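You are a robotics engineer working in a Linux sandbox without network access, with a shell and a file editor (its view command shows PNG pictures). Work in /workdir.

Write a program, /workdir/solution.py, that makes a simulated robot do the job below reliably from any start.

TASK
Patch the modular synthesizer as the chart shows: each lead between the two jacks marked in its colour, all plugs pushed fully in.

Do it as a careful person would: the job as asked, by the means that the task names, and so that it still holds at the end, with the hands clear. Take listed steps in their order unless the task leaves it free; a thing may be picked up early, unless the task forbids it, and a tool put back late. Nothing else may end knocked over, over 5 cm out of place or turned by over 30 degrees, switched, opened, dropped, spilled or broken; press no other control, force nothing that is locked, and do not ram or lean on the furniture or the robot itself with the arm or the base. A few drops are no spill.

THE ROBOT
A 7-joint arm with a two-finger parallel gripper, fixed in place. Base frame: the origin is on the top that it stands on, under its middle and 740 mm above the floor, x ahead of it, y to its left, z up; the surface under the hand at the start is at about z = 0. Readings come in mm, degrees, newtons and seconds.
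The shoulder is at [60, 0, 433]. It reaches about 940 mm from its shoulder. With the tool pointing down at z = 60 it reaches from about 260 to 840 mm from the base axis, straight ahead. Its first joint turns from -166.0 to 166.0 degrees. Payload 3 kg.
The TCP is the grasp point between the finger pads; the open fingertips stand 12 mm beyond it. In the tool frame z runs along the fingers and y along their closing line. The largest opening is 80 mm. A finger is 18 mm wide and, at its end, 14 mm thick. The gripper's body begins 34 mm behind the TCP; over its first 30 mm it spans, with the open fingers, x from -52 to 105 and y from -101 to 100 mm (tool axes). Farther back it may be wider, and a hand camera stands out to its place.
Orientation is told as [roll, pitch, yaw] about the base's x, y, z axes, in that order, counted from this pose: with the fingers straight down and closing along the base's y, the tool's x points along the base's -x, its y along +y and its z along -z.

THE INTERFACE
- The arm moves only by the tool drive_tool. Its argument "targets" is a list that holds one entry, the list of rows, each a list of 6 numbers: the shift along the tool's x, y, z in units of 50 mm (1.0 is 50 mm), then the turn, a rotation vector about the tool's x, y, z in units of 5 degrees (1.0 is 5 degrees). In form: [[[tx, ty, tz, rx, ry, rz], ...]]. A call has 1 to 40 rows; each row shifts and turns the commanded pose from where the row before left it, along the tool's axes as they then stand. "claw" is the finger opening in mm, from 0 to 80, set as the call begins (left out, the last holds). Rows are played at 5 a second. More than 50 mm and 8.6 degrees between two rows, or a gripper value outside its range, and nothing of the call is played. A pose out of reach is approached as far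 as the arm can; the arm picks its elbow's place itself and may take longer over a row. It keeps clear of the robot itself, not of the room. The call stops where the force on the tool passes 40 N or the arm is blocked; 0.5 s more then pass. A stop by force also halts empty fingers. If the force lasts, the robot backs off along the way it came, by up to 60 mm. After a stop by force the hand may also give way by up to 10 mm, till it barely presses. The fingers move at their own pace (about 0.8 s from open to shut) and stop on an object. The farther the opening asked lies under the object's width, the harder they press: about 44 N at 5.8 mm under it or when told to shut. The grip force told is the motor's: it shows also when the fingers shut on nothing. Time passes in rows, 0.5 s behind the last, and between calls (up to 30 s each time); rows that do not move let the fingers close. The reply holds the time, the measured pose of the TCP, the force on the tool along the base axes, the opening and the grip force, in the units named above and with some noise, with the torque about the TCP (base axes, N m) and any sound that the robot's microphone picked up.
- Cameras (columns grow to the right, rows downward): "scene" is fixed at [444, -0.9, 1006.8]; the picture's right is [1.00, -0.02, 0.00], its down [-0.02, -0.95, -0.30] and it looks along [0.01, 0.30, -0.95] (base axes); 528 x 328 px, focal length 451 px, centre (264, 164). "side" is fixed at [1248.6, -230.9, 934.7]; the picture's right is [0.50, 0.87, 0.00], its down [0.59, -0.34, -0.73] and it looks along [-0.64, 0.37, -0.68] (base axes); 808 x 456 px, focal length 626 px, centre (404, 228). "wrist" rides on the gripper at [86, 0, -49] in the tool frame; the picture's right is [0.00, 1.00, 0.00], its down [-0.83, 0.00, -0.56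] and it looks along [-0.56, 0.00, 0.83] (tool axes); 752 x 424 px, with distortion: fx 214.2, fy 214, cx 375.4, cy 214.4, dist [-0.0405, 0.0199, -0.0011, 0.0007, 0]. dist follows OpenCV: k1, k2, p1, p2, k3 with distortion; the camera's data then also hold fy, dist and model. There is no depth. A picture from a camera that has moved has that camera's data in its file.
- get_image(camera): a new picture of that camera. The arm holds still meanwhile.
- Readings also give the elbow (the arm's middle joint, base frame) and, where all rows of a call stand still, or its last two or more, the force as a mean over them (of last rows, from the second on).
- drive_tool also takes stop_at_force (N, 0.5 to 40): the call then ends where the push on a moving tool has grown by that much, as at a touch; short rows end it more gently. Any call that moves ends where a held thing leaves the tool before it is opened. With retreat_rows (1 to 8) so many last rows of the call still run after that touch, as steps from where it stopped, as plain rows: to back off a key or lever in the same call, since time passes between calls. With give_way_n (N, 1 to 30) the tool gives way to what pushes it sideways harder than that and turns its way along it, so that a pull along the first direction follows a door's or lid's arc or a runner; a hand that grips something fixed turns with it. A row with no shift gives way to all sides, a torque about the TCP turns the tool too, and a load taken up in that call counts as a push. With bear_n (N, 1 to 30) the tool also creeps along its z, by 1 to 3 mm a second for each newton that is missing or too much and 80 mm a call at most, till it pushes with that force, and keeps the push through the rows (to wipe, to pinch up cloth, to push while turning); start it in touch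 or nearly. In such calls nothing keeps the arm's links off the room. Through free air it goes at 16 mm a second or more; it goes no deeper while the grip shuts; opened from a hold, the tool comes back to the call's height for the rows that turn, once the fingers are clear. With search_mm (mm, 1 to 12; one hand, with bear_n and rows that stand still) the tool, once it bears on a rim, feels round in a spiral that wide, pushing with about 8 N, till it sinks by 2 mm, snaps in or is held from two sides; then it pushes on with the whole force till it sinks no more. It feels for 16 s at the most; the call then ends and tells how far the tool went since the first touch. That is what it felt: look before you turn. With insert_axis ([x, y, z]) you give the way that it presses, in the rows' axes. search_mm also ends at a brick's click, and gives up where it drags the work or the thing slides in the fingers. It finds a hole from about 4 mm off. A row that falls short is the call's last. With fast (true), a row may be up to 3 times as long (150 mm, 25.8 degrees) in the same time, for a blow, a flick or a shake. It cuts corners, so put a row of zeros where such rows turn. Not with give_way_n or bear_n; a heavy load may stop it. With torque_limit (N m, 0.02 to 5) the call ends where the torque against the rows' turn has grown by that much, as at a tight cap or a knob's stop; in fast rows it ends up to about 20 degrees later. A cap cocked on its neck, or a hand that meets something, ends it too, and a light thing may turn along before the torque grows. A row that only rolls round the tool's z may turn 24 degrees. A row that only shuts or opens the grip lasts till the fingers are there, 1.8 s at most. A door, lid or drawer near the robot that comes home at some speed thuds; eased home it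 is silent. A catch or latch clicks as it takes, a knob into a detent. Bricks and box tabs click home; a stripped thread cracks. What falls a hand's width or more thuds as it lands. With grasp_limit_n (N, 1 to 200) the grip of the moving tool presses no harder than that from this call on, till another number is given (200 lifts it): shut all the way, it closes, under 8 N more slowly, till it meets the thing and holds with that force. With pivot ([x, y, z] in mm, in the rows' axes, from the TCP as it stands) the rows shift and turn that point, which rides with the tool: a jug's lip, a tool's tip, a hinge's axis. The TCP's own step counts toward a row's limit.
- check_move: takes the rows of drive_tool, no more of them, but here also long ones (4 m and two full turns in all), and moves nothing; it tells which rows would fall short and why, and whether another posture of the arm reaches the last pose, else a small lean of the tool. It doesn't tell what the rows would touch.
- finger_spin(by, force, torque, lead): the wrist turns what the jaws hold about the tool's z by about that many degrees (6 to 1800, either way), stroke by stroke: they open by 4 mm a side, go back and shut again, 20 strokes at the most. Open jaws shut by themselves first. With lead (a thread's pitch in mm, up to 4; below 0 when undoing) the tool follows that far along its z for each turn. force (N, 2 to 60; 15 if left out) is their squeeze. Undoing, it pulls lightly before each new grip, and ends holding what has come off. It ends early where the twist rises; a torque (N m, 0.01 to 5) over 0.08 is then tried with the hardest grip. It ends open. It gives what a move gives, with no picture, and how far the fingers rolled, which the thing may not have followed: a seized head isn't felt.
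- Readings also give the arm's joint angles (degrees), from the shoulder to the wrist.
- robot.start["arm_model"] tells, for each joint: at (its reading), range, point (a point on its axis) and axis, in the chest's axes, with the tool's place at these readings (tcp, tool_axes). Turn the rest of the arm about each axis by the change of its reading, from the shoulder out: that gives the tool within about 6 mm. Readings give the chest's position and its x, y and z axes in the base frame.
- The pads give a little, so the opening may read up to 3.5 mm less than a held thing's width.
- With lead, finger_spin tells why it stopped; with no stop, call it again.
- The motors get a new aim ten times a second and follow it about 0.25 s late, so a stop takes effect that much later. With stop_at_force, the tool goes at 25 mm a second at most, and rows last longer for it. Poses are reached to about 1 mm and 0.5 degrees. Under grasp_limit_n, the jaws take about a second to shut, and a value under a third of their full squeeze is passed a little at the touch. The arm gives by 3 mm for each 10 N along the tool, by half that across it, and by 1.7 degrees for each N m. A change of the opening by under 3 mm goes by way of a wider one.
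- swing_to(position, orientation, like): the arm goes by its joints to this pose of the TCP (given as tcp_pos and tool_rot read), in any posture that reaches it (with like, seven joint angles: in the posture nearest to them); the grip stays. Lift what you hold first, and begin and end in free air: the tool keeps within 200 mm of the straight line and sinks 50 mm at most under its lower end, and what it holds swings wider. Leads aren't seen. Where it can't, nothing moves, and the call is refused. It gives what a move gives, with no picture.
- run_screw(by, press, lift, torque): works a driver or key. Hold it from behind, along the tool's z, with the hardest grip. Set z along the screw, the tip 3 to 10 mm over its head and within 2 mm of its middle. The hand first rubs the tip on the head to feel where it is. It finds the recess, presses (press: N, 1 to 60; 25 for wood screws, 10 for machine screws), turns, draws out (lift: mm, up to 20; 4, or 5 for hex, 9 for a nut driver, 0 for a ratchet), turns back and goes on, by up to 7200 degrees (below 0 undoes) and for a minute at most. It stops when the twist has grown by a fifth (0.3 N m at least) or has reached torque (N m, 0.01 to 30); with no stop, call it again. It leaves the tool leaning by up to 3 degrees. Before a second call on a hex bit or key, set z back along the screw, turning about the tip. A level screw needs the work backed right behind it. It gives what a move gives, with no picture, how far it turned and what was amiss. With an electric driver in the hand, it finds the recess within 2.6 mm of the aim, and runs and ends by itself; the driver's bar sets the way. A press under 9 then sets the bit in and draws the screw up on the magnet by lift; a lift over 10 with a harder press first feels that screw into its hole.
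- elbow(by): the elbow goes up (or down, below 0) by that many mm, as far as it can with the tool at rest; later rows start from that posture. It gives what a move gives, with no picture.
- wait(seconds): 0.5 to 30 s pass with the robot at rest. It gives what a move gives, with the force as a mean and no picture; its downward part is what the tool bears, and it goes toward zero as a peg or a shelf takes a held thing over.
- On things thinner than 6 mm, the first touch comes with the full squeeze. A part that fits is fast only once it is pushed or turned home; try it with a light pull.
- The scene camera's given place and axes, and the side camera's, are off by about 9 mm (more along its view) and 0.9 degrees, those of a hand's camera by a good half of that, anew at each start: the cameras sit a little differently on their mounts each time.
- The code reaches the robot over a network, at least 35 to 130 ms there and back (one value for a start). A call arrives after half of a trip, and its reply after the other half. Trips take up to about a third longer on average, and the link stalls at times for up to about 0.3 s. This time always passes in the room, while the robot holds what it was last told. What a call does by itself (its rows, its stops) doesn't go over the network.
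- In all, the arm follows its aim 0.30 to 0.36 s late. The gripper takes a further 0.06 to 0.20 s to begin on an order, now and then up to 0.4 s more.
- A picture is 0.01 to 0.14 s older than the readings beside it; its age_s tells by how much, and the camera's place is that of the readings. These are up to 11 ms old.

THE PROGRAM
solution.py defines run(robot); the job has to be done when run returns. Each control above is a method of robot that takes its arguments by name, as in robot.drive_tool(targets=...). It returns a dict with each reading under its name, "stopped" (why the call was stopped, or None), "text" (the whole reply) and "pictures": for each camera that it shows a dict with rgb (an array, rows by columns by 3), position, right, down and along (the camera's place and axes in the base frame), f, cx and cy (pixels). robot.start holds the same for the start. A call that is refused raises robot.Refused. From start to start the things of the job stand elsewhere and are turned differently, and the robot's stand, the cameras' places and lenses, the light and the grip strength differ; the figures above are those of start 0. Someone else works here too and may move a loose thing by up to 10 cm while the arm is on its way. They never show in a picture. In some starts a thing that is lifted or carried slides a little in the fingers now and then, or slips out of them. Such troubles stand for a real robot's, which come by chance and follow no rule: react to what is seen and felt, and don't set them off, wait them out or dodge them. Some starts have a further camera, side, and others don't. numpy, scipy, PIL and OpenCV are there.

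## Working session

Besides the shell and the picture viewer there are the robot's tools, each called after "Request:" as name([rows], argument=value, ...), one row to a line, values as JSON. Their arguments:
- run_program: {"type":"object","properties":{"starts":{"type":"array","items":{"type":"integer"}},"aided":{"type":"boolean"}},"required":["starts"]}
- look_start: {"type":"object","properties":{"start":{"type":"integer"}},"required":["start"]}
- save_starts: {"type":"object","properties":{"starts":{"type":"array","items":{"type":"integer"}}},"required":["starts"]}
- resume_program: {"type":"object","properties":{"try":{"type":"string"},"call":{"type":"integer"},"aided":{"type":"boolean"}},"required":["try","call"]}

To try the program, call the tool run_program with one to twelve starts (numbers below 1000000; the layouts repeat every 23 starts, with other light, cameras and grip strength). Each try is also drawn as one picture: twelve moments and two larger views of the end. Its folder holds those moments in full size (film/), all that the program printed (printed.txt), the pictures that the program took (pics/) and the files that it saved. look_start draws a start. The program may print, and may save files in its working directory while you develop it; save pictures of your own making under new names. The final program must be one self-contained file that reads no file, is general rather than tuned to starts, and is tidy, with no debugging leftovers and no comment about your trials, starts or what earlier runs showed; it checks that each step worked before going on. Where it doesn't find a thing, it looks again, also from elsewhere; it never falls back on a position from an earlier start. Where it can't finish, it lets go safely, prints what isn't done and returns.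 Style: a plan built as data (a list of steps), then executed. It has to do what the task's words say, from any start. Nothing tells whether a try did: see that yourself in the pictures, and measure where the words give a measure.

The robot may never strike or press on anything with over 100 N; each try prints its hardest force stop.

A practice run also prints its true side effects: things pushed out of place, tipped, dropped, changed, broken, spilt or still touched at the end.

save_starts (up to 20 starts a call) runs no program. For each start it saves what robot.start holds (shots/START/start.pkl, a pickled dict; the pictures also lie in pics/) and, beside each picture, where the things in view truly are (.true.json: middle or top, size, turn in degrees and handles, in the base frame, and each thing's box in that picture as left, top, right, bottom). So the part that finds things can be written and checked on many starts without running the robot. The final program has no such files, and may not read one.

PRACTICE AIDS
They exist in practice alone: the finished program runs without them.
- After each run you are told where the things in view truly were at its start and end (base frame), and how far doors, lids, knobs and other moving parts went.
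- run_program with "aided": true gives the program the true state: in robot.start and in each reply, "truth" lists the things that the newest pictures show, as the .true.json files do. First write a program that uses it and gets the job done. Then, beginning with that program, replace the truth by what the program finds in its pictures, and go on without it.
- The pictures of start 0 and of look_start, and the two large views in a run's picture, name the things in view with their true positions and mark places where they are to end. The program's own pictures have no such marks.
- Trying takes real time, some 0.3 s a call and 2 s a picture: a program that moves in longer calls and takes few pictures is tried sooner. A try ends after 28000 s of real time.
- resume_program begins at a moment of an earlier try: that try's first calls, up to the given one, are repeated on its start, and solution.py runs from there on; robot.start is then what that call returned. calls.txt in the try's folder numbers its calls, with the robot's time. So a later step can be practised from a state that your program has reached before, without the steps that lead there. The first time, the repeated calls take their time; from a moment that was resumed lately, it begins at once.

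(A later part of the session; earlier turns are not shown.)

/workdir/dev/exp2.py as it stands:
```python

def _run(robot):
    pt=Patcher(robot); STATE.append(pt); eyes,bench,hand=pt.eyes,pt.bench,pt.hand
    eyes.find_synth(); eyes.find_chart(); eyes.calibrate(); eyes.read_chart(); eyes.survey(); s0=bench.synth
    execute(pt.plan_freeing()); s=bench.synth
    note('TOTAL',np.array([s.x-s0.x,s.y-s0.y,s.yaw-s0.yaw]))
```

```bash
cd /workdir && cat src/k_jack.py src/l_job.py src/dbg.py
```

```text
# ---------------------------------------------------------------- at a jack

HELD_WAY = np.array([np.cos(np.radians(LEAN)), 0.0, np.sin(np.radians(LEAN))])
WELL_HELD = Plug(HOLD_BEHIND * HELD_WAY + (-7.2, 0.0, 7.5), HELD_WAY)       # in tool axes, after a leaning grasp
SEATED_GAP = 1.7        # the most by which a plug that is fully in seems to stand off the panel


class Socket:
    """The hand's work at one jack. `held` is the plug in tool axes."""

    def __init__(self, eyes, colour, jack, held=WELL_HELD):
        self.eyes, self.hand, self.bench = eyes, eyes.hand, eyes.bench
        self.colour, self.jack, self.held = colour, jack, held
        self.place, self.heading = self.bench.jack(jack), self.bench.front

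    def pose(self, depth, ahead=0.0, aside=0.0, heading=None):
        """Pose that holds the plug upright with its tip so deep in the jack, or that far off it."""
        heading = self.heading if heading is None else heading
        tilt = -heading_of(self.held.way[::-2]) + 0.6 * np.degrees(ahead / (HOLD_BEHIND + TIP_LENGTH))
        tip = self.place - depth * UP + ahead * toward(heading) + aside * toward(heading + 90)
        return aimed(tip, heading, tilt, self.held.behind(-TIP_LENGTH))

    def depth(self):
        return self.place[2] - self.hand.pose.to_base(self.held.behind(-TIP_LENGTH))[2]

    def sides(self):
        """The headings from which the hand has room at the jack, the best first."""
        costs = {}
        for turn in range(-60, 73, 4):
            pose = self.pose(TIP_LENGTH, heading=self.bench.front + turn)
            room = self.bench.clearance(pose, 14)
            if pose.bend > LEAST_BEND - 15 and 228 < pose.stretch < WRIST_FAR and room > -1.5:
                costs[pose.heading] = abs(turn) + 2 * lack(pose.bend, LEAST_BEND + 3) + 5 * lack(room, 4)
        return sorted(costs, key=costs.get)

    def hover(self, opening):
        """Goes over the jack, turned as for plugging in."""
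        hand, bench = self.hand, self.bench
        self.place = bench.jack(self.jack)
        sides = self.sides()
        for heading in sides[:1]:
            before = aimed(self.place + 40 * toward(heading) + 105 * UP, heading, -15)
            hand.travel(bench.raised_clear(before.eased(), 30, 15), opening, 150)
            hand.untwist()
        for self.heading in sides:
            over, seated = self.pose(-65), self.pose(TIP_LENGTH, ahead=-3)
            if hand.can_reach(opening or 10, over, seated.drawn_back(50), seated.shifted(-8 * UP)):
                note('  side %.0f' % wrapped(self.heading - self.bench.front), 'clear %.1f' % self.bench.clearance(seated, 14), 'bend %.0f' % seated.bend)  #D
                hand.travel(over, opening)
                return
        raise Trouble("the hand cannot get at the jack")

    def sight(self, opening=None):
        """Hovers over the jack and measures it from there. Returns the picture."""
        for rise in (0, 40, 80):
            self.hover(opening)
            if rise:
                self.hand.go(self.hand.pose.shifted(rise * UP).eased(), 20, rest=1)
            picture = self.eyes.snap()
            jacks = self.eyes.jacks_in(picture)
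            if jacks is not None and length(jacks[self.jack] - self.place) < 15:
                self.place = jacks[self.jack]
                return picture
        raise Trouble("the synthesizer is not where it was")

    def slide_in(self, depth):
        """Comes in along the fingers till the plug's tip is at this depth."""
        hand, pose = self.hand, self.pose(depth)
        if not (hand.go(pose.drawn_back(45), 15) and hand.go(pose, 5, stop_at_force=8)):
            raise Trouble("something is in the way before the jack")

    def peck(self, ahead, aside):
        """Sets the tip down this far off the jack. Returns how deep it got."""
        hand, above = self.hand, self.pose(-3, ahead, aside)
        for _ in range(3):
            if not hand.go(above, 4, rest=1, stop_at_force=8):
                raise Trouble("something is in the way over the jack")
            if abs(hand.pose.at - above.at)[:2].max() < 0.6:
                break
        e = hand.pose.at - above.at  #D
        hand.go(hand.pose.shifted(-12 * UP), 1, stop_at_force=7)
        note('  peck %.1f %.1f' % (ahead, aside), e, 'depth %.1f' % self.depth(), hand.force)  #D
        return self.depth()

    def feel_for_hole(self):
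        """Pecks at the jack and, if need be, round it, till the tip sinks in. A dip tells of the hole's rim."""
        spots = [(1.8 * row + 0.9 * (column % 2), 1.4 * column) for row in range(5, -6, -1) for column in (0, -1, 1)]
        depths, middle = {}, (0, 0)
        for _ in range(19):
            narrowness = 3 if middle == (0, 0) else 1.3
            spot = min(set(spots) - set(depths), key=lambda spot: length(np.subtract(spot, middle) * (1, narrowness)))
            depths[spot] = self.peck(*spot)
            if depths[spot] > 5.5:
                return
            if depths[spot] > np.median(list(depths.values())) + 1:
                middle = spot
            self.hand.go(self.hand.pose.shifted((depths[spot] + 3) * UP))
        raise Trouble("the tip did not find the hole")

    def push_home(self):
        """Pushes the plug in. Returns whether it has snapped."""
        hand = self.hand
        for _ in range(2):
            hand.go(hand.pose.shifted((self.depth() - TIP_LENGTH - 5.5) * UP), 1, stop_at_force=17)
            note('  push depth %.1f' % self.depth(), hand.sounds, hand.force, hand.joints)  #D
            if self.depth() > TIP_LENGTH - 1.2:
                break
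        return "snap" in hand.sounds

    def pull_out(self):
        """Draws the plug out till its tip is just over the panel, and looks how it is held."""
        self.hand.go(self.hand.pose.shifted((self.depth() + 8) * UP), 2, stop_at_force=25)
        self.held = self.eyes.plug_in_hand(self.eyes.snap(), self.colour, self.held)

    def grip_at(self, depth):
        """Shuts the fingers on the plug as it stands in the jack, about so deep."""
        self.held = WELL_HELD
        self.hand.go(self.pose(depth), 2, rest=1, stop_at_force=8)
        self.hand.shut_on(Grasp(self.colour, replace(self.hand.pose, tilt=LEAN), 16, self.heading, Plug(self.place, -UP)))

    def comb(self, *spots):
        """Draws the tip over the panel through these spots by the jack, to push a cord out of the way."""
        hand = self.hand
        poses = [self.pose(-0.6).shifted(ahead * toward(self.heading) + aside * toward(self.heading + 90))
                 for ahead, aside in spots]
        way = [hand.pose, poses[0].shifted(9 * UP), *poses]
        hand.follow([pose for start, end in zip(way, way[1:]) for pose in line(start, end, 3)], stop_at_force=3.5)
        note('  comb', spots, length(hand.pose.at - poses[-1].at))  #D
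        hand.go(hand.pose.shifted(16 * UP), 5)
        hand.go(self.pose(-16), 5, stop_at_force=4)

    def drape_back(self):
        """Lifts the cord off the panel and lets it down behind the jacks."""
        hand, bench = self.hand, self.bench
        for ahead, rise, tilt in ((0, 60, hand.pose.tilt), (0, 230, -15), (-70, 180, -15), (-60, 90, -15)):
            pose = aimed(self.place + ahead * toward(bench.front) + rise * UP, self.heading, tilt).eased()
            if bench.clearance(pose, 10) > 8 and hand.can_reach(10, pose):
                hand.travel(pose)
        note('  draped')  #D
        hand.travel(self.pose(-45))
        self.slide_in(-7)

    def leave(self):
        """Lets go of the plug and backs off."""
        film(self.hand)  #D
        self.hand.release(15)
        self.hand.go(self.hand.pose.drawn_back(50), 12)
        self.bench.plugged.add(self.jack)
        self.bench.update()

    def plug_in(self):
        """Brings the held plug to the jack and pushes it in till it snaps. A cord under it keeps it from that."""
        hand = self.hand
        remedies = [partial(self.comb, (26, 0), (0, -9), (-20, 0)), self.drape_back,
                    partial(self.comb, (-16, 0), (0, 9), (45, 0)), self.drape_back, None]
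        self.held = self.eyes.plug_in_hand(self.sight(), self.colour, self.held)
        self.slide_in(-7)
        for clear_jack in remedies:
            hand.sounds = ""
            self.feel_for_hole()
            if self.push_home() or not clear_jack:
                break
            hand.release(14)
            self.grip_at(TIP_LENGTH - 2 * CORD_RADIUS)
            self.pull_out()
            clear_jack()
        self.leave()
        gap = self.eyes.gap_at(self.eyes.snap(), self.colour, self.place)
        compare(self, self.colour, Plug(self.place, -UP), 'in')  #D
        if np.isnan(gap) and "snap" not in hand.sounds:
            self.bench.plugged.remove(self.jack)
            raise Trouble("the plug did not stay in the jack")
        if gap > SEATED_GAP:
            self.press_again(gap)

    def take_standing_plug(self, gap=0.0):
        self.bench.plugged.discard(self.jack)
        self.bench.update()
        self.held = WELL_HELD
        try:
            self.sight(16)
            self.slide_in(TIP_LENGTH - gap)
            self.grip_at(TIP_LENGTH - gap)
        except Trouble:
            self.leave()
            raise

    def press_again(self, gap):
        note('  PRESS AGAIN', self.jack, gap)  #D
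        self.take_standing_plug(gap)
        self.push_home()
        self.leave()

    def unplug(self):
        self.take_standing_plug()
        self.pull_out()


# ---------------------------------------------------------------- the job

class Patcher:
    """The steps that handle the leads. Each looks, acts and looks again until it has worked."""

    def __init__(self, robot):
        self.bench = Bench()
        self.hand = Hand(robot, self.bench)
        self.eyes = Eyes(self.hand)
        self.left_at = {}           # colour: where a loose plug of that lead was left
        self.jams = []              # spots at which a cord has jammed under the case
        self.unplugged = []         # jacks whose plug has been taken out again

    def find_plugs(self, colour):
        if FORCES: note('  forces', *FORCES); FORCES.clear()  #D
        points = self.bench.table.lead(colour)
        plugs = self.eyes.find_plugs(colour, self.left_at.get(colour, np.median(points, 0) if len(points) else None))
        note(COLOURS[colour], 'open', self.bench.open_jacks(colour), [(self.bench.synth.from_base(p.shoulder).astype(int).tolist(), round(wrapped(p.heading - self.bench.front)), round(p.pitch)) for p in plugs], clock(self), draw(self, plugs))  #D
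        self.hand.untwist()
        return plugs

    def put_down(self):
        """Puts the held lead where a plug of it is easy to pick up."""
        colour = self.hand.holding.colour
        self.left_at[colour] = (lay_out if self.bench.anchor(colour) is None else stretch_out)(self.hand)

    def let_go(self):
        """Frees the hand after a trouble, putting down what it still holds."""
        hand = self.hand
        if hand.holding and hand.opening > 0.4:
            try:
                hand.go(hand.pose.shifted(25 * UP), 3, stop_at_force=20)
                self.put_down()
            except Trouble as trouble:  #D
                note('  TROUBLE in let_go', trouble); hand.set_down()  #D
            except Trouble:
                hand.set_down()
        else:
            hand.release(max(hand.opening + 4, 16) if hand.opening < 70 else 80)
            hand.go(hand.pose.drawn_back(30), 10, stop_at_force=10)

    def persist(self, colour, attempt, times):
        """Repeats an attempt on a lead until it returns True."""
        reason = "it keeps lying badly"
        for _ in range(times):
            try:
                if attempt(self.find_plugs(colour)):
                    return
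            except Trouble as trouble:
                troubled(self, trouble)  #D
                reason = str(trouble)
                self.let_go()
                self.eyes.check_synth()
        raise Trouble(reason)

    def is_caught(self, colour):
        return self.bench.catch(colour, self.hand.pose.at) is not None

    def risk_of_jam(self, catch):
        """Counts for a cord that runs in by a corner's cheek, and for each time that it has jammed at this spot."""
        if catch is None:
            return 0
        return (catch.at_corner and not catch.cuts_corner) + sum(2 * (length(catch.spot - spot) < 20) for spot in self.jams)

    def clean_grasp(self, colour, plugs):
        """A grasp on a loose plug, or else on the cord as near to one as may be, that takes nothing else along."""
        def from_end(place):
            return min((length(place[0] - plug.shoulder) for plug in plugs), default=0)

        bench = self.bench
        cord = [(point, heading, None) for point, heading in sorted(bench.table.cord(colour), key=from_end)
                if bench.off_case(point) > 10]
        if bench.anchor(colour) is not None:
            cord = [(point, heading + 180 * ((plug.shoulder - point) @ toward(heading) < 0), None)
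                    for point, heading, _ in cord for plug in plugs if length(point - plug.shoulder) < 110]
        ends = sorted(lying_apart(plugs), key=lambda plug: self.risk_of_jam(bench.catch(colour, plug.behind(15))))
        ends = places_on(ends, PULL_PLACES if self.is_caught(colour) else (15, 7, 22))
        return (self.hand.any_grasp(colour, ends, (0, 20)) or self.hand.any_grasp(colour, cord, (0, 20))
                or self.hand.any_grasp(colour, ends + cord, (35, 48)))

    def lay_anew(self, grasp):
        """Takes a lead, draws it from under the case if need be, and puts it down in the open."""
        catch = self.bench.catch(grasp.colour, grasp.pose.at)
        self.hand.take(grasp)
        if catch and not draw_out(self.hand, catch, 60 if self.jams else 40):
            self.jams.append(catch.spot)
            raise Trouble("the cord jams under the case")
        self.put_down()
        if catch:
            self.eyes.check_synth()

    def grasp_on_neighbour(self, colour):
        """A grasp on another loose lead that lies on or right beside this one."""
        bench, lead = self.bench, cKDTree(self.bench.table.lead(colour))
        neighbours = [other for other in bench.patch if other != colour and bench.open_jacks(other)
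                      and lead.query(bench.table.lead(other))[0].min(initial=np.inf) < 20]
        return first(self.clean_grasp(other, self.eyes.loose_plugs(other)) for other in neighbours)

    def rearrange(self, colour, plugs):
        """Does the simplest thing that gets a lead to lie better."""
        hand, anchor = self.hand, self.bench.anchor(colour)
        socket = None if anchor is None else Socket(self.eyes, colour, anchor)
        if grasp := self.clean_grasp(colour, plugs) or self.grasp_on_neighbour(colour):
            self.lay_anew(grasp)
        elif socket and socket.sides() and self.unplugged.count(anchor) < 2:
            note('  UNPLUG', anchor)  #D
            self.unplugged.append(anchor)
            socket.unplug()
            self.left_at[colour] = trail_toward(hand, anchor)
            socket.plug_in()
        elif grasp := first(hand.any_grasp(colour, places_on(plugs), litter=litter) for litter in (50, 110, np.inf)):
            self.lay_anew(grasp)
        elif stroke := find_stroke(hand, colour):
            rake(hand, *stroke)
        else:
            hand.failed.clear()
            raise Trouble("the lead cannot be taken anywhere")

    def free(self, colour):
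        """Gets a lead out from under the case."""
        def attempt(plugs):
            if not self.is_caught(colour):
                return True
            self.rearrange(colour, plugs)
            return False

        self.persist(colour, attempt, 9)

    def pick_up(self, colour, grasp):
        """Takes a plug with the tool leaning. Returns it in tool axes."""
        hand = self.hand
        grasp = hand.leaning_grasp(colour, self.eyes.close_look(colour, grasp))
        if grasp is None:
            raise Trouble("the plug cannot be picked up as it lies")
        held = grasp.plug.in_tool(hand.take(grasp))
        return Plug(held.shoulder * (1, 0, 1), held.way * (1, 0, 1) / length(held.way[::2]))

    def can_stay(self, colour, plug, jack):
        """Whether a plug may be left lying while its lead's other plug goes to this jack."""
        bench = self.bench
        return (length(level(plug.shoulder - bench.jack(jack))) < 300
                and bench.awkwardness(level(plug.shoulder)[None], level(plug.way)[None], colour)[0] < 60
                and not any(bench.table.overlap(other, colour) > 1 for other in bench.patch if other != colour))

    def plug(self, colour, jack):
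        """Plugs a loose end of a lead into a jack."""
        def attempt(plugs):
            nonlocal missed
            staying = [plug for plug in plugs if len(plugs) == 2 and self.can_stay(colour, plug, jack)][:1]
            grasps = (self.hand.leaning_grasp(colour, plug)
                      for plug in sorted(lying_apart(plugs), key=lambda plug: plug in staying))
            grasp = None if missed or self.is_caught(colour) else first(grasps)
            missed = grasp is not None
            if grasp is None:
                self.rearrange(colour, plugs)
                return False
            held = self.pick_up(colour, grasp)
            missed = False
            if staying and grasp.plug not in staying:
                self.left_at[colour] = staying[0].shoulder
            elif self.bench.anchor(colour) is None:
                self.left_at[colour] = trail_toward(self.hand, jack)
            Socket(self.eyes, colour, jack, held).plug_in()
            return True

        missed = False              # whether the last try at picking a plug up has failed
        self.persist(colour, attempt, 9)

    def inspect(self):
        """Looks at every plug from the front; presses those that stand out, and notes those that are gone."""
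        bench, eyes = self.bench, self.eyes
        pictures = eyes.look_at(bench.synth, [((x, -205, 175), -90 + x / 6, -22) for x in (120, 40, -40, -90)])
        views = [(picture, jacks) for picture in pictures if (jacks := eyes.jacks_in(picture)) is not None]
        if len(views) < 2:
            raise Trouble("the panel does not show")
        gaps = {(colour, jack): [gap for picture, places in views if np.isfinite(gap := eyes.gap_at(picture, colour, places[jack]))]
                for colour, jacks in bench.patch.items() for jack in jacks}
        note('INSPECT', {j: np.round(g, 1).tolist() for (_, j), g in sorted(gaps.items(), key=lambda i: i[0][1])})  #D
        bench.plugged = {jack for (_, jack), seen in gaps.items() if seen}
        bench.update()
        for (colour, jack), seen in gaps.items():
            if seen and np.median(seen) > SEATED_GAP:
                Socket(eyes, colour, jack).press_again(np.median(seen))

    def upper_first(self):
        """The colours: a lead before those that lie under it, and else those before the synthesizer first."""
        def cost(colours):
            return sum(under[sooner, later] + 0.5 * (remote[sooner] > remote[later])
                       for sooner, later in combinations(colours, 2))

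        table, before = self.bench.table, self.bench.synth.to_base((-40, -230, 0))
        under = {(lower, upper): table.overlap(upper, lower) for lower, upper in permutations(self.bench.patch, 2)}
        remote = {colour: length(table.lead(colour) - before).min(initial=1000) for colour in self.bench.patch}
        return min(permutations(self.bench.patch), key=cost)

    def plan_freeing(self):
        return [Step(f"free the {COLOURS[colour]} lead from under the case", self.free, (colour,))
                for colour in self.upper_first() if self.is_caught(colour)]

    def plan_plugging(self):
        """Lead by lead; but a jack that the hand reaches across its right neighbour comes before that one."""
        def is_reached_from_right(jack):
            return any(wrapped(heading - bench.front) > 10 for heading in Socket(self.eyes, wanted[jack], jack).sides()[:1])

        def first_for(jack):
            return first_for(jack - 1) if jack - 1 in early and jack - 1 not in order else jack

        bench, order = self.bench, []
        wanted = {jack: colour for colour in self.upper_first() for jack in bench.open_jacks(colour)}
        early = set(filter(is_reached_from_right, wanted))
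        while left := [jack for jack in wanted if jack not in order]:
            second_ends = [jack for done in order[::-1] for jack in left if wanted[jack] == wanted[done]]
            order.append(first_for(([jack for jack in second_ends if first_for(jack) == jack] + second_ends + left)[0]))
        note('order', order)  #D
        return [Step(f"plug the {COLOURS[wanted[jack]]} lead into jack {jack + 1}", self.plug, (wanted[jack], jack))
                for jack in order]

    def plan_round(self):
        """One go at all the jacks that are still open."""
        if not any(map(self.bench.open_jacks, self.bench.patch)):
            return []
        return [Step("find the leads", self.eyes.survey),
                Step("see which leads are caught under the case", self.plan_freeing),
                Step("choose the order of the jacks", self.plan_plugging),
                Step("check the plugs", self.inspect)]


@dataclass(frozen=True)
class Step:
    """A part of the plan. Its action may return further steps, which are then taken next."""
    name: str
    action: Callable
    arguments: tuple = ()
    vital: bool = False


def execute(plan):
    """Takes the steps in turn; gives up at a vital one that fails."""
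    for step in plan:
        try:
            note('==', step.name)  #D
            execute(step.action(*step.arguments) or [])
        except Trouble as trouble:
            note('FAILED', step.name, trouble)  #D
            print(f"Could not {step.name}: {trouble}.")
            if step.vital:
                return


def run(robot):
    patcher = Patcher(robot)
    STATE.append(patcher)  #D
    eyes, bench = patcher.eyes, patcher.bench
    plan = [Step("find the synthesizer", eyes.find_synth, vital=True),
            Step("find the chart", eyes.find_chart, vital=True),
            Step("measure the panel", eyes.calibrate, vital=True),
            Step("read the chart", eyes.read_chart, vital=True),
            Step("patch the leads", patcher.plan_round),
            Step("patch what is left", patcher.plan_round),
            Step("patch what is still left", patcher.plan_round),
            Step("take the hand clear", patcher.hand.go_home)]
    execute(plan)
    missing = [name for colour, name in enumerate(COLOURS) if not bench.patch or bench.open_jacks(colour)]
    print("Not patched: " + ", ".join(missing) if missing else "All leads are patched.")
import builtins, pickle, time
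def note(*a):
    with open('log.txt', 'a') as f: builtins.print(*a, file=f)
np.set_printoptions(precision=1, suppress=True, linewidth=200)
SHARE=[0]; KEPT=[]; TRUTH=[]; NF=[0]
def keep(s, reply):
    TRUTH[:] = reply.get('truth') or []
def clock(s): return 't=%.0f' % s.hand.clock+' call=%d'%CALLS[0]
def film(s):
    if TRUTH and 'side' in s.robot.start['pictures']: s.robot.get_image(camera='side')
def compare(s, colour, plug, tag):
    T=[t for t in TRUTH if t['name']==COLOURS[colour]+' plug']
    if not T: return
    t=min(T,key=lambda t:length(t['centre']-plug.behind(10)))
    note('    [%s] est-true'%tag, plug.behind(10)-t['centre'], 'tilt est %.1f true'%(90+plug.pitch), t['tilt'])
def draw(s, plugs):
    M=s.bench.table; RGB=np.array([[0,220,255],[255,90,40],[30,30,255],[60,200,0]])
    im=np.ascontiguousarray(np.where(M.inland[::2,::2,None]>0,120,60)*(1-M.cover[::2,::2].sum(2,keepdims=True).clip(0,1))+M.cover[::2,::2]@RGB)
    px=lambda p: tuple(((M.frame.from_base(p)[:2]-M.LOW)/2).astype(int))
    for p in s.bench.cloud[::7]: cv2.circle(im,px(p),0,(0,0,0),-1)
    for q in plugs: cv2.line(im,px(q.shoulder),px(q.behind(-20)),(255,255,255),2)
    NF[0]+=1; cv2.imwrite('map%02d.png'%NF[0],im[::-1].clip(0,255).astype(np.uint8)); return 'map%02d'%NF[0]
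FORCES=[]; STATE=[]; CALLS=[0]; TROUBLES=[0]; LIMIT=6
class Abort(Exception): pass
def troubled(s, trouble):
    note('  TROUBLE', trouble, s.hand.joints, clock(s)); film(s.hand); TROUBLES[0]+=1
    if TROUBLES[0]>=LIMIT: raise Abort()
class Counting:
    def __init__(s, robot): s.r=robot; s.start=robot.start; s.Refused=robot.Refused
    def __getattr__(s, name):
        def call(**k):
            CALLS[0]+=1; reply=getattr(s.r,name)(**k)
            if reply.get('heard') and 'snap' not in str(reply['heard']): note('   heard', reply['heard'], 'call', CALLS[0])
            if 'force' in str(reply.get('stopped')) and 'as was asked' not in str(reply.get('stopped')): note('   FORCE STOP', CALLS[0], str(reply['stopped'])[:90], {a:b for a,b in k.items() if a!='targets'})
            if reply.get('clock',0)>1700: raise Abort()
            return reply
        return call
_run=run
def run(robot):
    try: _run(Counting(robot))
    except Abort: note('ABORTED')
    finally:
        s=STATE[0]; pickle.dump(dict(mount=s.eyes.mount,synth=(s.bench.synth.x,s.bench.synth.y,s.bench.synth.yaw)),open('state.pkl','wb')); note('END',sorted(s.bench.plugged),clock(s),'cpu %.0f'%time.process_time())
```

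```bash
cd /workdir && cat src/d_panel.py src/e_plug.py src/f_map.py; cat dev/lg.sh dev/st.py dev/pulls.py
```

```text
# ---------------------------------------------------------------- the synthesizer and the chart

PANEL_Z = 53.0
MODULE_WIDTH, MODULE_HALF_HEIGHT = 70.0, 64.25
MODULE_COLOURS = np.array([[195, 182, 160], [50, 50, 52], [165, 175, 185], [95, 65, 125]])
JACKS = np.array([[35 * (i - 3.5), -46] for i in range(8)] + [[70 * (i - 1.5), -12] for i in range(4)])


@dataclass(frozen=True)
class Face:
    """A plane that shows the four modules: the panel itself, or its drawing on the chart."""
    middle: tuple
    slope: float
    scale: float

    def axes(self, frame):
        return Rotation.from_euler("x", self.slope, degrees=True).as_matrix().T @ frame.axes

    def to_base(self, frame, spots):
        return frame.to_base(self.middle) + self.scale * spots @ self.axes(frame)[:2]

    def from_pixels(self, frame, picture, pixels):
        middle, axes = frame.to_base(self.middle), self.axes(frame)
        return (picture.on_plane(pixels, middle, axes[2]) - middle) @ axes[:2].T / self.scale


PANEL = Face((0, 0, PANEL_Z), 0, 1)
DRAWING = Face((0, -5, 164), 60, 1.32)


def likeness(face, frame, pictures):
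    """How well the modules' colours show there, in the picture that shows them best (1 at most)."""
    across, up = np.meshgrid(np.linspace(-133, 133, 20), np.linspace(-58, 58, 7))
    spots = np.stack([across.ravel(), up.ravel()], -1)
    colours = np.log(MODULE_COLOURS[(spots[:, 0] // MODULE_WIDTH).astype(int) + 2])
    scores = [0.0]
    for picture in pictures:
        seen, shows = picture.sample(picture.smooth, face.to_base(frame, spots))
        if shows.mean() > 0.6:
            pair = [c[shows] - c[shows].mean(0) for c in (np.log(seen + 5), colours)]
            pair = [(c - 0.6 * c.mean(1, keepdims=True)).ravel() for c in pair]
            scores.append(pair[0] @ pair[1] / (length(pair[0]) * length(pair[1]) + 0.3) * shows.mean() ** 0.3)
    return max(scores)


def find_face(face, pictures):
    """Rough frame of the thing that bears this face, from its purple module; None if it isn't seen."""
    purple_spot = np.array([1.5 * MODULE_WIDTH, 0])
    guesses = []
    for picture in pictures:
        red, green, blue = np.moveaxis(np.log(picture.smooth + 5), -1, 0)
        purple = ndimage.binary_closing((red - green > 0.08) & (blue - green > 0.3), iterations=3)
        _, _, stats, middles = cv2.connectedComponentsWithStats(purple.astype(np.uint8))
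        for pixel in middles[1:][stats[1:, cv2.CC_STAT_AREA] > 250]:
            point = picture.on_plane(pixel, face.middle[2] * UP)
            for yaw in range(-180, 180, 6):
                x, y, _ = point - face.to_base(Frame(0, 0, yaw), purple_spot)
                guesses.append((likeness(face, Frame(x, y, yaw), [picture]), (x, y, yaw), picture))
    fits = [minimize(lambda v: -likeness(face, Frame(*v), [picture]), start, method="Nelder-Mead",
                     options=dict(initial_simplex=start + np.vstack([np.zeros(3), np.diag([10, 10, 4])]),
                                  xatol=0.5, fatol=0.005))
            for _, start, picture in sorted(guesses, key=lambda guess: -guess[0])[:6]]
    best = min(fits, key=lambda fit: fit.fun, default=None)
    return Frame(*best.x) if best and best.fun < -0.7 else None


def module_edges(face):
    """Points on the modules' borders, and for each the direction in which it gets lighter."""
    upright = ((-2, 1), (-1, -1), (0, 1), (1, -1))[face is DRAWING:]
    edges = [((x * MODULE_WIDTH, y), (way, 0)) for x, way in upright for y in np.linspace(-56, 56, 11)]
    modules, way = ((-1.5, 0.5, 1.5), -1) if face is PANEL else ((-0.5, 1.5), 1)
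    edges += [((module * MODULE_WIDTH + x, side * MODULE_HALF_HEIGHT), (0, side * way))
              for module in modules for side in (-1, 1) for x in (-30, -23, -16, -9, 9, 16, 23, 30)]
    return np.array(edges, float).swapaxes(0, 1)


def find_edges(face, frame, picture, reach):
    """Which border points show within `reach` of their expected place, and their true pixels."""
    spots, ways = module_edges(face)
    steps = np.arange(-reach - 3, reach + 3.1, 0.25)
    grid = (spots[:, None, None] + steps[:, None, None] * ways[:, None, None]
            + np.linspace(-3, 3, 5)[:, None] * ways[:, None, None, ::-1])
    grey, shows = picture.sample(picture.rgb.mean(2), face.to_base(frame, grid))
    grey = grey.mean(2)
    rise = ndimage.gaussian_filter1d(grey, max(3, reach / 2), order=1)[:, 12:-12] / (grey.mean(1)[:, None] + 5)
    peak = rise.argmax(1)
    found = np.flatnonzero(shows.all((1, 2)) & (peak > 0) & (peak < rise.shape[1] - 1) & (rise.max(1) > 0.02))
    before, top, after = (rise[found, peak[found] + step] for step in (-1, 0, 1))
    offsets = steps[12 + peak[found]] + 0.125 * (before - after) / (before - 2 * top + after - 1e-9)
    return found, picture.project(face.to_base(frame, spots[found] + offsets[:, None] * ways[found]))


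def fit_face(face, frame, pictures, mount=None, reaches=(10, 4, 2), rise=0.01):
    """Fits the frame, and the camera's mount if given, to the modules' borders.

    `rise` is how far the frame's height may well be off. Returns the frame and the mount. The frame is
    None unless the upright borders and the front borders that are in view both agree with it.
    """
    def misfits(values):
        parts = []
        for picture, (found, pixels) in zip(pictures, edges):
            if mount is not None:
                picture.correct(values[5:])
            seen = face.from_pixels(Frame(*values[:4]), picture, pixels)
            parts.append(((seen - spots[found]) * ways[found]).sum(1) - values[4])
        return np.concatenate(parts)

    spots, ways = module_edges(face)
    values = np.r_[frame.x, frame.y, frame.yaw, 0, 0, [] if mount is None else mount]
    spread = np.array([rise, 0.5, 15, 15, 20, 1.5, 1.5, 1.5, 0.5, 1.5, 1.5])[:len(values) - 3]
    for reach in reaches:
        edges = [find_edges(face, Frame(*values[:4]), picture, reach) for picture in pictures]
        values = least_squares(lambda v: np.r_[misfits(v) * 10 / reach, v[3:] / spread], values,
                               loss="soft_l1" if reach > 4 else "cauchy", f_scale=1.5).x
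    frame = Frame(*values[:4])
    points = face.to_base(frame, spots)
    weights = np.array([picture.sample(picture.rgb, points)[1] / length(points - picture.eye) ** 2 for picture in pictures])
    agrees = np.zeros(weights.size)
    agrees[np.concatenate([index * len(spots) + found for index, (found, _) in enumerate(edges)])] = (
        abs(misfits(values)) < reaches[-1] / 2)
    agrees = agrees.reshape(weights.shape)
    share = min(np.average(agrees[:, kind], None, weights[:, kind] + 1e-12) * (agrees[:, kind].sum() >= 6)
                for kind in (ways[:, 0] != 0, spots[:, 1] == -MODULE_HALF_HEIGHT))
    SHARE[:] = [share, np.concatenate([f for f, _ in edges]), misfits(values)]  #D
    return frame if share > 0.45 else None, values[5:]


def locate_face(face, pictures, reaches=(12, 5, 2)):
    """Frame of the thing that bears this face, wherever it is in the pictures; None if they don't tell."""
    rough = find_face(face, pictures)
    return rough and fit_face(face, rough, pictures, reaches=reaches)[0]


# ---------------------------------------------------------------- plugs

TIP_LENGTH, BODY_LENGTH, BODY_RADIUS, CORD_RADIUS = 15.0, 25.0, 4.75, 2.0
PLUG_PARTS = np.array([[0, BODY_LENGTH, BODY_RADIUS], [10, 34, 3.2], [10, 60, CORD_RADIUS]])  # from, to, radius
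CORD_LENGTH = 380.0


@dataclass(frozen=True, eq=False)
class Plug:
    """A plug: its shoulder, where the coloured body ends and the metal begins, and the way it points."""
    shoulder: np.ndarray
    way: np.ndarray

    @property
    def heading(self):
        return heading_of(self.way)

    @property
    def pitch(self):
        return float(np.degrees(np.arcsin(self.way[2])))

    def behind(self, distance):
        return self.shoulder - np.multiply.outer(distance, self.way)

    def settled(self):
        """A lying plug as the fingers will find it: flat if it seems nearly so, else pressed half way down."""
        pitch = np.radians(0 if -3.5 < self.pitch < 7 else 0.55 * self.pitch)
        way = np.cos(pitch) * toward(self.heading) + np.sin(pitch) * UP
        return Plug(self.behind(8) + 8 * way, way)

    def in_tool(self, pose):
        return Plug((self.shoulder - pose.at) @ pose.axes, self.way @ pose.axes)

    def in_base(self, pose):
        return Plug(pose.to_base(self.shoulder), pose.axes @ self.way)

    def passing(self, eye, rays):
        """Where rays pass the axis: how far behind the shoulder, how near, at what sine and cosine."""
        to_eye, cos = eye - self.shoulder, rays @ self.way
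        sin = np.sqrt(np.maximum(1 - cos ** 2, 1e-4))
        behind = (cos * (rays @ to_eye) - to_eye @ self.way) / sin ** 2
        return behind, abs(rays @ np.cross(self.way, to_eye)) / sin, sin, abs(cos)

    def depth_in_outline(self, eye, rays):
        """How far inside the outline of the coloured parts each ray runs (below 0: outside)."""
        behind, near, sin, cos = self.passing(eye, rays)
        front, back, radius = PLUG_PARTS.T[..., None]
        ends = np.minimum(behind - front, back - behind) * sin + np.sqrt(np.maximum(radius ** 2 - near ** 2, 0)) * cos
        return np.minimum(radius - near, ends).max(0)


def fit_plug(pictures, colour, guess, shifts, turns):
    """Fits a plug's outline to the pictures.

    `shifts` and `turns` are the vectors by which it may well differ from the guess; four times that is the most.
    Returns the plug and how well it matches, from 0 to 1.
    """
    shifts, turns = np.reshape(shifts, (-1, 3)), np.reshape(turns, (-1, 3))

    def varied(values):
        values = 4 * np.tanh(values / 4)
        way = Rotation.from_rotvec(values[len(shifts):-2] @ turns, degrees=True).apply(guess.way)
        return Plug(guess.behind(15) + values[:len(shifts)] @ shifts + 15 * way, way)

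    def patch(picture, plug, margin):
        outline = corners_of(np.tile([-1, 1], 3) * (BODY_RADIUS + margin))
        box = picture.outside([np.vstack([plug.behind(end) + outline for end in (0, 35)])])
        rows, columns = np.nonzero(picture.beside_hand > box)
        rays = picture.rays(np.column_stack([columns, rows]).astype(float))
        cover = picture.cover[rows, columns]
        keep = ((plug.depth_in_outline(picture.eye, rays) > -margin) & (plug.passing(picture.eye, rays)[0] < 36)
                & (cover.sum(1) - cover[:, colour] < 0.4) & (picture.rgb[rows, columns].max(1) > DARK))
        return picture, rays[keep], cover[keep, colour]

    def drawn(values):
        plug = varied(values)
        depths = [plug.depth_in_outline(picture.eye, rays) * picture.focal[0] / length(picture.eye - guess.shoulder)
                  for picture, rays, _ in patches]
        return 0.5 + 0.5 * np.tanh((np.concatenate(depths) + 0.3 * values[-2]) / blur / np.exp(0.3 * values[-1]))

    values = np.zeros(len(shifts) + len(turns) + 2)
    for margin, blur in ((7, 2.0), (3, 1.0)):
        patches = [patch(picture, varied(values), margin) for picture in pictures]
        seen = np.concatenate([cover for _, _, cover in patches])
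        if len(seen) < 30:
            return guess, 0.0
        values = least_squares(lambda v: np.r_[(drawn(v) - seen) * 3, v * 0.7], values, loss="soft_l1",
                               max_nfev=30).x
    model = drawn(values)
    return varied(values), np.minimum(model, seen).sum() / max(np.maximum(model, seen).sum(), 10)


# ---------------------------------------------------------------- the table and what is on it

def surface(box, spacing=6):
    """Points on the top and the sides of a box."""
    ticks = [np.linspace(low, high, int((high - low) / spacing) + 2) for low, high in np.reshape(box, (3, 2))]
    points = np.stack(np.meshgrid(*ticks), -1).reshape(-1, 3)
    return points[np.isin(points[:, 0], box[:2]) | np.isin(points[:, 1], box[2:4]) | (points[:, 2] == box[5])]


CASE = [surface((-141, 141, -69.5, 69.5, 0, PANEL_Z)),
        surface((-154, -141, -74, 74, 0, PANEL_Z)), surface((141, 154, -74, 74, 0, PANEL_Z))]
CASE_CORNER = np.array([154.0, 71.0, PANEL_Z])
KNOBS = surface((-131, 131, 37, 53, PANEL_Z, 68))
STAND = surface((-195, 145, -120, 220, 70, 100), 8)         # the plate that the robot is bolted to
POST = surface((-180, -110, 135, 205, 100, 700), 20)
STANDING_PLUG = np.vstack([surface((-4, 4, -4, 4, 0, 25), 8), surface((-2, 2, -2, 2, 25, 35), 8)])
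BOARD = np.array([[x, -98 + 0.577 * z, z] for x in np.linspace(-210, 210, 36) for z in np.linspace(0, 265, 26)])


class TableMap:
    """The table from above, a cell to the millimetre, with the share of each cell that each lead covers."""
    LOW, HIGH = np.array([-560, -440]), np.array([600, 320])

    def __init__(self, frame):
        self.frame = frame
        columns, rows = np.meshgrid(*(np.arange(size) for size in self.HIGH - self.LOW))
        self.points = self.point_of(np.dstack([rows, columns]))
        self.cover = np.zeros(rows.shape + (len(COLOURS),), np.float32)
        self.inland = np.zeros(rows.shape)
        self.clutter = np.zeros((0, 3))

    def point_of(self, cells):
        return self.frame.to_base(np.insert(cells[..., ::-1] + self.LOW, 2, 0, axis=-1))

    def at(self, layer, points):
        cells = self.frame.from_base(points)[..., 1::-1] - self.LOW[::-1]
        return ndimage.map_coordinates(layer, np.moveaxis(np.atleast_2d(cells), -1, 0), order=1)

    def add_leads(self, pictures, synth, solids):
        """Draws the leads anew wherever the pictures show the table or the panel; broad patches are no leads."""
        on_synth = (abs(synth.from_base(self.points)[..., :2]) < (152, 68)).all(2)
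        points = self.points + np.where(on_synth, PANEL_Z + 3.5, 3.5)[..., None] * UP
        total, weights = np.zeros_like(self.cover), np.zeros(on_synth.shape, np.float32)
        for picture in pictures:
            beside_solids = cv2.erode(picture.outside(solids), np.ones((3, 3)))
            values, shows = picture.sample(np.dstack([picture.cover, beside_solids]), points)
            sight = picture.eye - points
            weight = (200 * sight[..., 2] / length(sight) ** 2) ** 6 * shows * (on_synth | (values[..., -1] > 0.9))
            total += weight[..., None] * values[..., :-1]
            weights += weight
        seen = weights > 3e-4
        cover = total / np.maximum(weights, 3e-4)[..., None]
        broad = cv2.dilate(cv2.erode(cv2.GaussianBlur(cover, None, 2), np.ones((25, 25))), np.ones((41, 41)))
        self.cover[seen] = (cover * (cover > 2.2 * broad))[seen]

    def expect(self, colour, track):
        """Draws a lead along the track where it has been put, until pictures show better."""
        layer = np.zeros(self.inland.shape, np.float32)
        cv2.polylines(layer, [(self.frame.from_base(track)[:, :2] - self.LOW).astype(np.int32)], False, 1, 4)
        self.cover[..., colour] = layer

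    def add_clutter(self, pictures, solids):
        """Finds how far the table goes, and the room that other things on it take up."""
        voxels = self.points[::8, ::8, None] + np.arange(4, 170, 12)[:, None] * UP
        views, solid, plain = np.zeros((3,) + voxels.shape[:3])
        for picture in pictures:
            thick = cv2.morphologyEx(picture.saturation, cv2.MORPH_OPEN, np.ones((11, 11)))
            beside_solids = cv2.erode(picture.outside(solids), np.ones((9, 9)))
            values, shows = picture.sample(np.dstack([thick, beside_solids]), voxels)
            shows &= values[..., 1] > 0.9
            views += shows
            solid += shows & (values[..., 0] > 0.18)
            plain += shows & (values[..., 0] < 0.11)
        grey = plain[..., 0] > 0.8 * np.maximum(views[..., 0], 2)
        labels, count = ndimage.label(ndimage.binary_opening(grey, iterations=3))
        if not count:
            raise Trouble("the table is not to be seen")
        table = ndimage.binary_fill_holes(labels == 1 + np.bincount(labels.ravel())[1:].argmax())
        self.inland = 8 * np.kron(ndimage.distance_transform_edt(np.pad(table, 1))[1:-1, 1:-1], np.ones((8, 8)))
        behind_edge = table.astype(np.uint8)
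        behind_edge[len(table) // 2:] = 1
        cv2.fillConvexPoly(behind_edge, cv2.convexHull(cv2.findNonZero(behind_edge)), 1)
        taken = np.cumprod((views > 0) & (solid == views), 2) * cv2.erode(behind_edge, np.ones((7, 7)))[..., None] > 0
        self.clutter = voxels[taken & ndimage.binary_opening(taken[..., 1], np.ones((3, 3)))[..., None]] + 8 * UP

    def lead(self, colour):
        """Points that a lead covers."""
        layer = self.cover[..., colour]
        labels, count = ndimage.label(layer > 0.3, np.ones((3, 3)))
        return self.point_of(np.argwhere(np.bincount(labels[layer > 0.58], minlength=count + 1)[labels] > 20))

    def plugs(self, colour):
        """Rough places of the plugs of one colour, the likeliest first."""
        layer = self.cover[..., colour]
        thick = np.argwhere(cv2.GaussianBlur(layer, None, 3)[::2, ::2] > 0.6) * 2
        if not len(thick):
            return []
        middles = self.point_of(thick[::len(thick) // 1000 + 1])
        ways = np.array([toward(heading) for heading in range(0, 360, 8)])

        def mean(along, across):
            spots = [step * ways + side * np.cross(UP, ways) for step in along for side in across]
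            return self.at(layer, middles[:, None, None] + np.array(spots)).mean(1)

        scores = (mean((-9, -4, 1, 6, 10), (-3.2, 0, 3.2)) - 0.7 * mean((15, 18, 22), (-3, 0, 3))
                  - 0.7 * mean((-9, 0, 9), (-7.5, 7.5)) + 0.3 * mean((-16, -20, -24), (0,))
                  - 0.3 * mean((-20, -24), (-5, 5)))
        plugs = []
        while scores.max() > 0.7 and len(plugs) < 5:
            middle, way = np.unravel_index(scores.argmax(), scores.shape)
            plugs.append(Plug(middles[middle] + ways[way] * BODY_LENGTH / 2, ways[way]))
            apart = middles - middles[middle]
            scores[(abs(apart @ ways[way]) < 25) & (length(np.cross(apart, ways[way])) < 8)] = 0
        return plugs

    def cord(self, colour, spacing=12):
        """Places where one cord runs alone and fairly straight, each with its heading."""
        points = self.lead(colour)
        places = []
        for point in points[np.unique(points // spacing, axis=0, return_index=True)[1]]:
            point = points[length(points - point) < 8].mean(0)
            spread, axes = np.linalg.eigh(np.cov(points[length(points - point) < 13, :2].T, bias=True))
            if spread[0] < 5.5 and spread[1] > 42:
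                places.append((point, heading_of(axes[:, 1])))
        return places

    def overlap(self, upper, lower):
        """How much of the one lead lies across a break in the other."""
        points = self.lead(upper)
        ways = np.array([toward(heading) for heading in range(0, 180, 10)])
        around = points[:, None, None] + np.multiply.outer([-12, -8, 8, 12], ways)
        return int((self.at(self.cover[..., lower], around).min(1).max(1, initial=0) > 0.4).sum())

    def along_lead(self, colour, start):
        """Points of a lead, and how far along the cord each is from `start`."""
        points = np.vstack([level(start), np.unique(np.rint(self.lead(colour) / 3), axis=0) * 3])
        tree = cKDTree(points)
        return points, dijkstra(tree.sparse_distance_matrix(tree, 17), indices=0)


#!/bin/bash
# brief log
grep -v 'est-true\|taken at.*width [789]\|in hand: match 0.[89]\|in hand: match 1\|peck 0.0 0.0.*depth \([789]\|10\)\|push.*snap\|gap/match\|^  local\|^  spot\|^  track\|^  untw\|^   ->\|^== plug\|^  side\|^patch\|^calib\|^== [cfrm][ieh]\|^== [pts][aeh]\|^== free' /workdir/runs/$1/log.txt | sed -E 's/\[(-?[0-9.]+, ){6}-?[0-9.]+\]//; s/ +/ /g; s/, /,/g; s/ litter 6//; s/call=/c/; s/\. / /g' | cut -c1-${2:-130}
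import re,sys,glob
rows=[]
for f in sorted(sum((glob.glob(f'/workdir/runs/{r}*/log.txt') for r in sys.argv[1:]),[])):
    name='';push=[];gap=None;pecks=0
    for l in open(f):
        if l.startswith('== plug'): w=l.split(); name=w[3][0]+str(int(w[-1])-1)
        if l.startswith('  peck'): pecks+=1
        if m:=re.match(r'  push.*depth ([\d.]+) (\S*) *\[(.*?)\]',l): push.append('%s%s/%.0f'%(m[1],'s' if 'snap' in m[2] else '',float(m[3].split()[2])))
        if m:=re.match(r'  gap/match (\S+)/(\S+)',l): gap=m[1]+('' if float(m[2])>0.7 else '?'+m[2])
        if m:=re.match(r'    \[in\] est-true \[(.*?)\]',l):
            rows.append((name,f.split('/')[-2].split('start')[1],pecks,push[-1] if push else '',len(push),gap,-float(m[1].split()[2]))); push=[]; pecks=0
for n in sorted({r[0] for r in rows},key=lambda n:n[1]):
    print(n,' | '.join('%s %s g%s t%.1f'%(r[1],r[3]+('*%d'%r[4] if r[4]>1 else ''),r[5],r[6]) for r in rows if r[0]==n))
print(len(rows),'pecks',[sum(r[2]==k for r in rows) for k in range(1,8)])
import glob,re,sys
rows=[]
for f in sorted(glob.glob('/workdir/runs/0*/log.txt')):
    run,s=re.search(r'(\d+)_start(\d+)',f).groups() if '_start' in f else (0,0)
    if int(run)<int(sys.argv[1]): continue
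    L=open(f).read().split('\n')
    for i,l in enumerate(L):
        if 'pull at' in l:
            g=[x for x in L[max(0,i-5):i] if '  grasp' in x][-1]; out=''
            for x in L[i+1:i+40]:
                if ' open [' in x: break
                if 'thud' in x: out+=' THUD'
                if 'TROUBLE' in x: out+=' T:'+('slip' if 'left the tool' in x else x[10:30])
                if 'moved' in x and 'synth' in x: out+=' '+x[14:].split(']')[0]+']'
            rows.append((int(s)%23,run,re.sub(r' +',' ',(g[8:].split('litter')[0]+l[6:]+out).replace('. ',' ').replace('.]',']'))))
for r in sorted(rows,key=lambda r:r[:2]): print(*r)
```

```bash
cd /workdir && mkdir -p old/src5 && cp src/*.py old/src5/ && cat src/[a-z]_*.py src/dbg.py dev/exp2.py > solution.py && python3 -m py_compile solution.py
```

```text
(no output)
```

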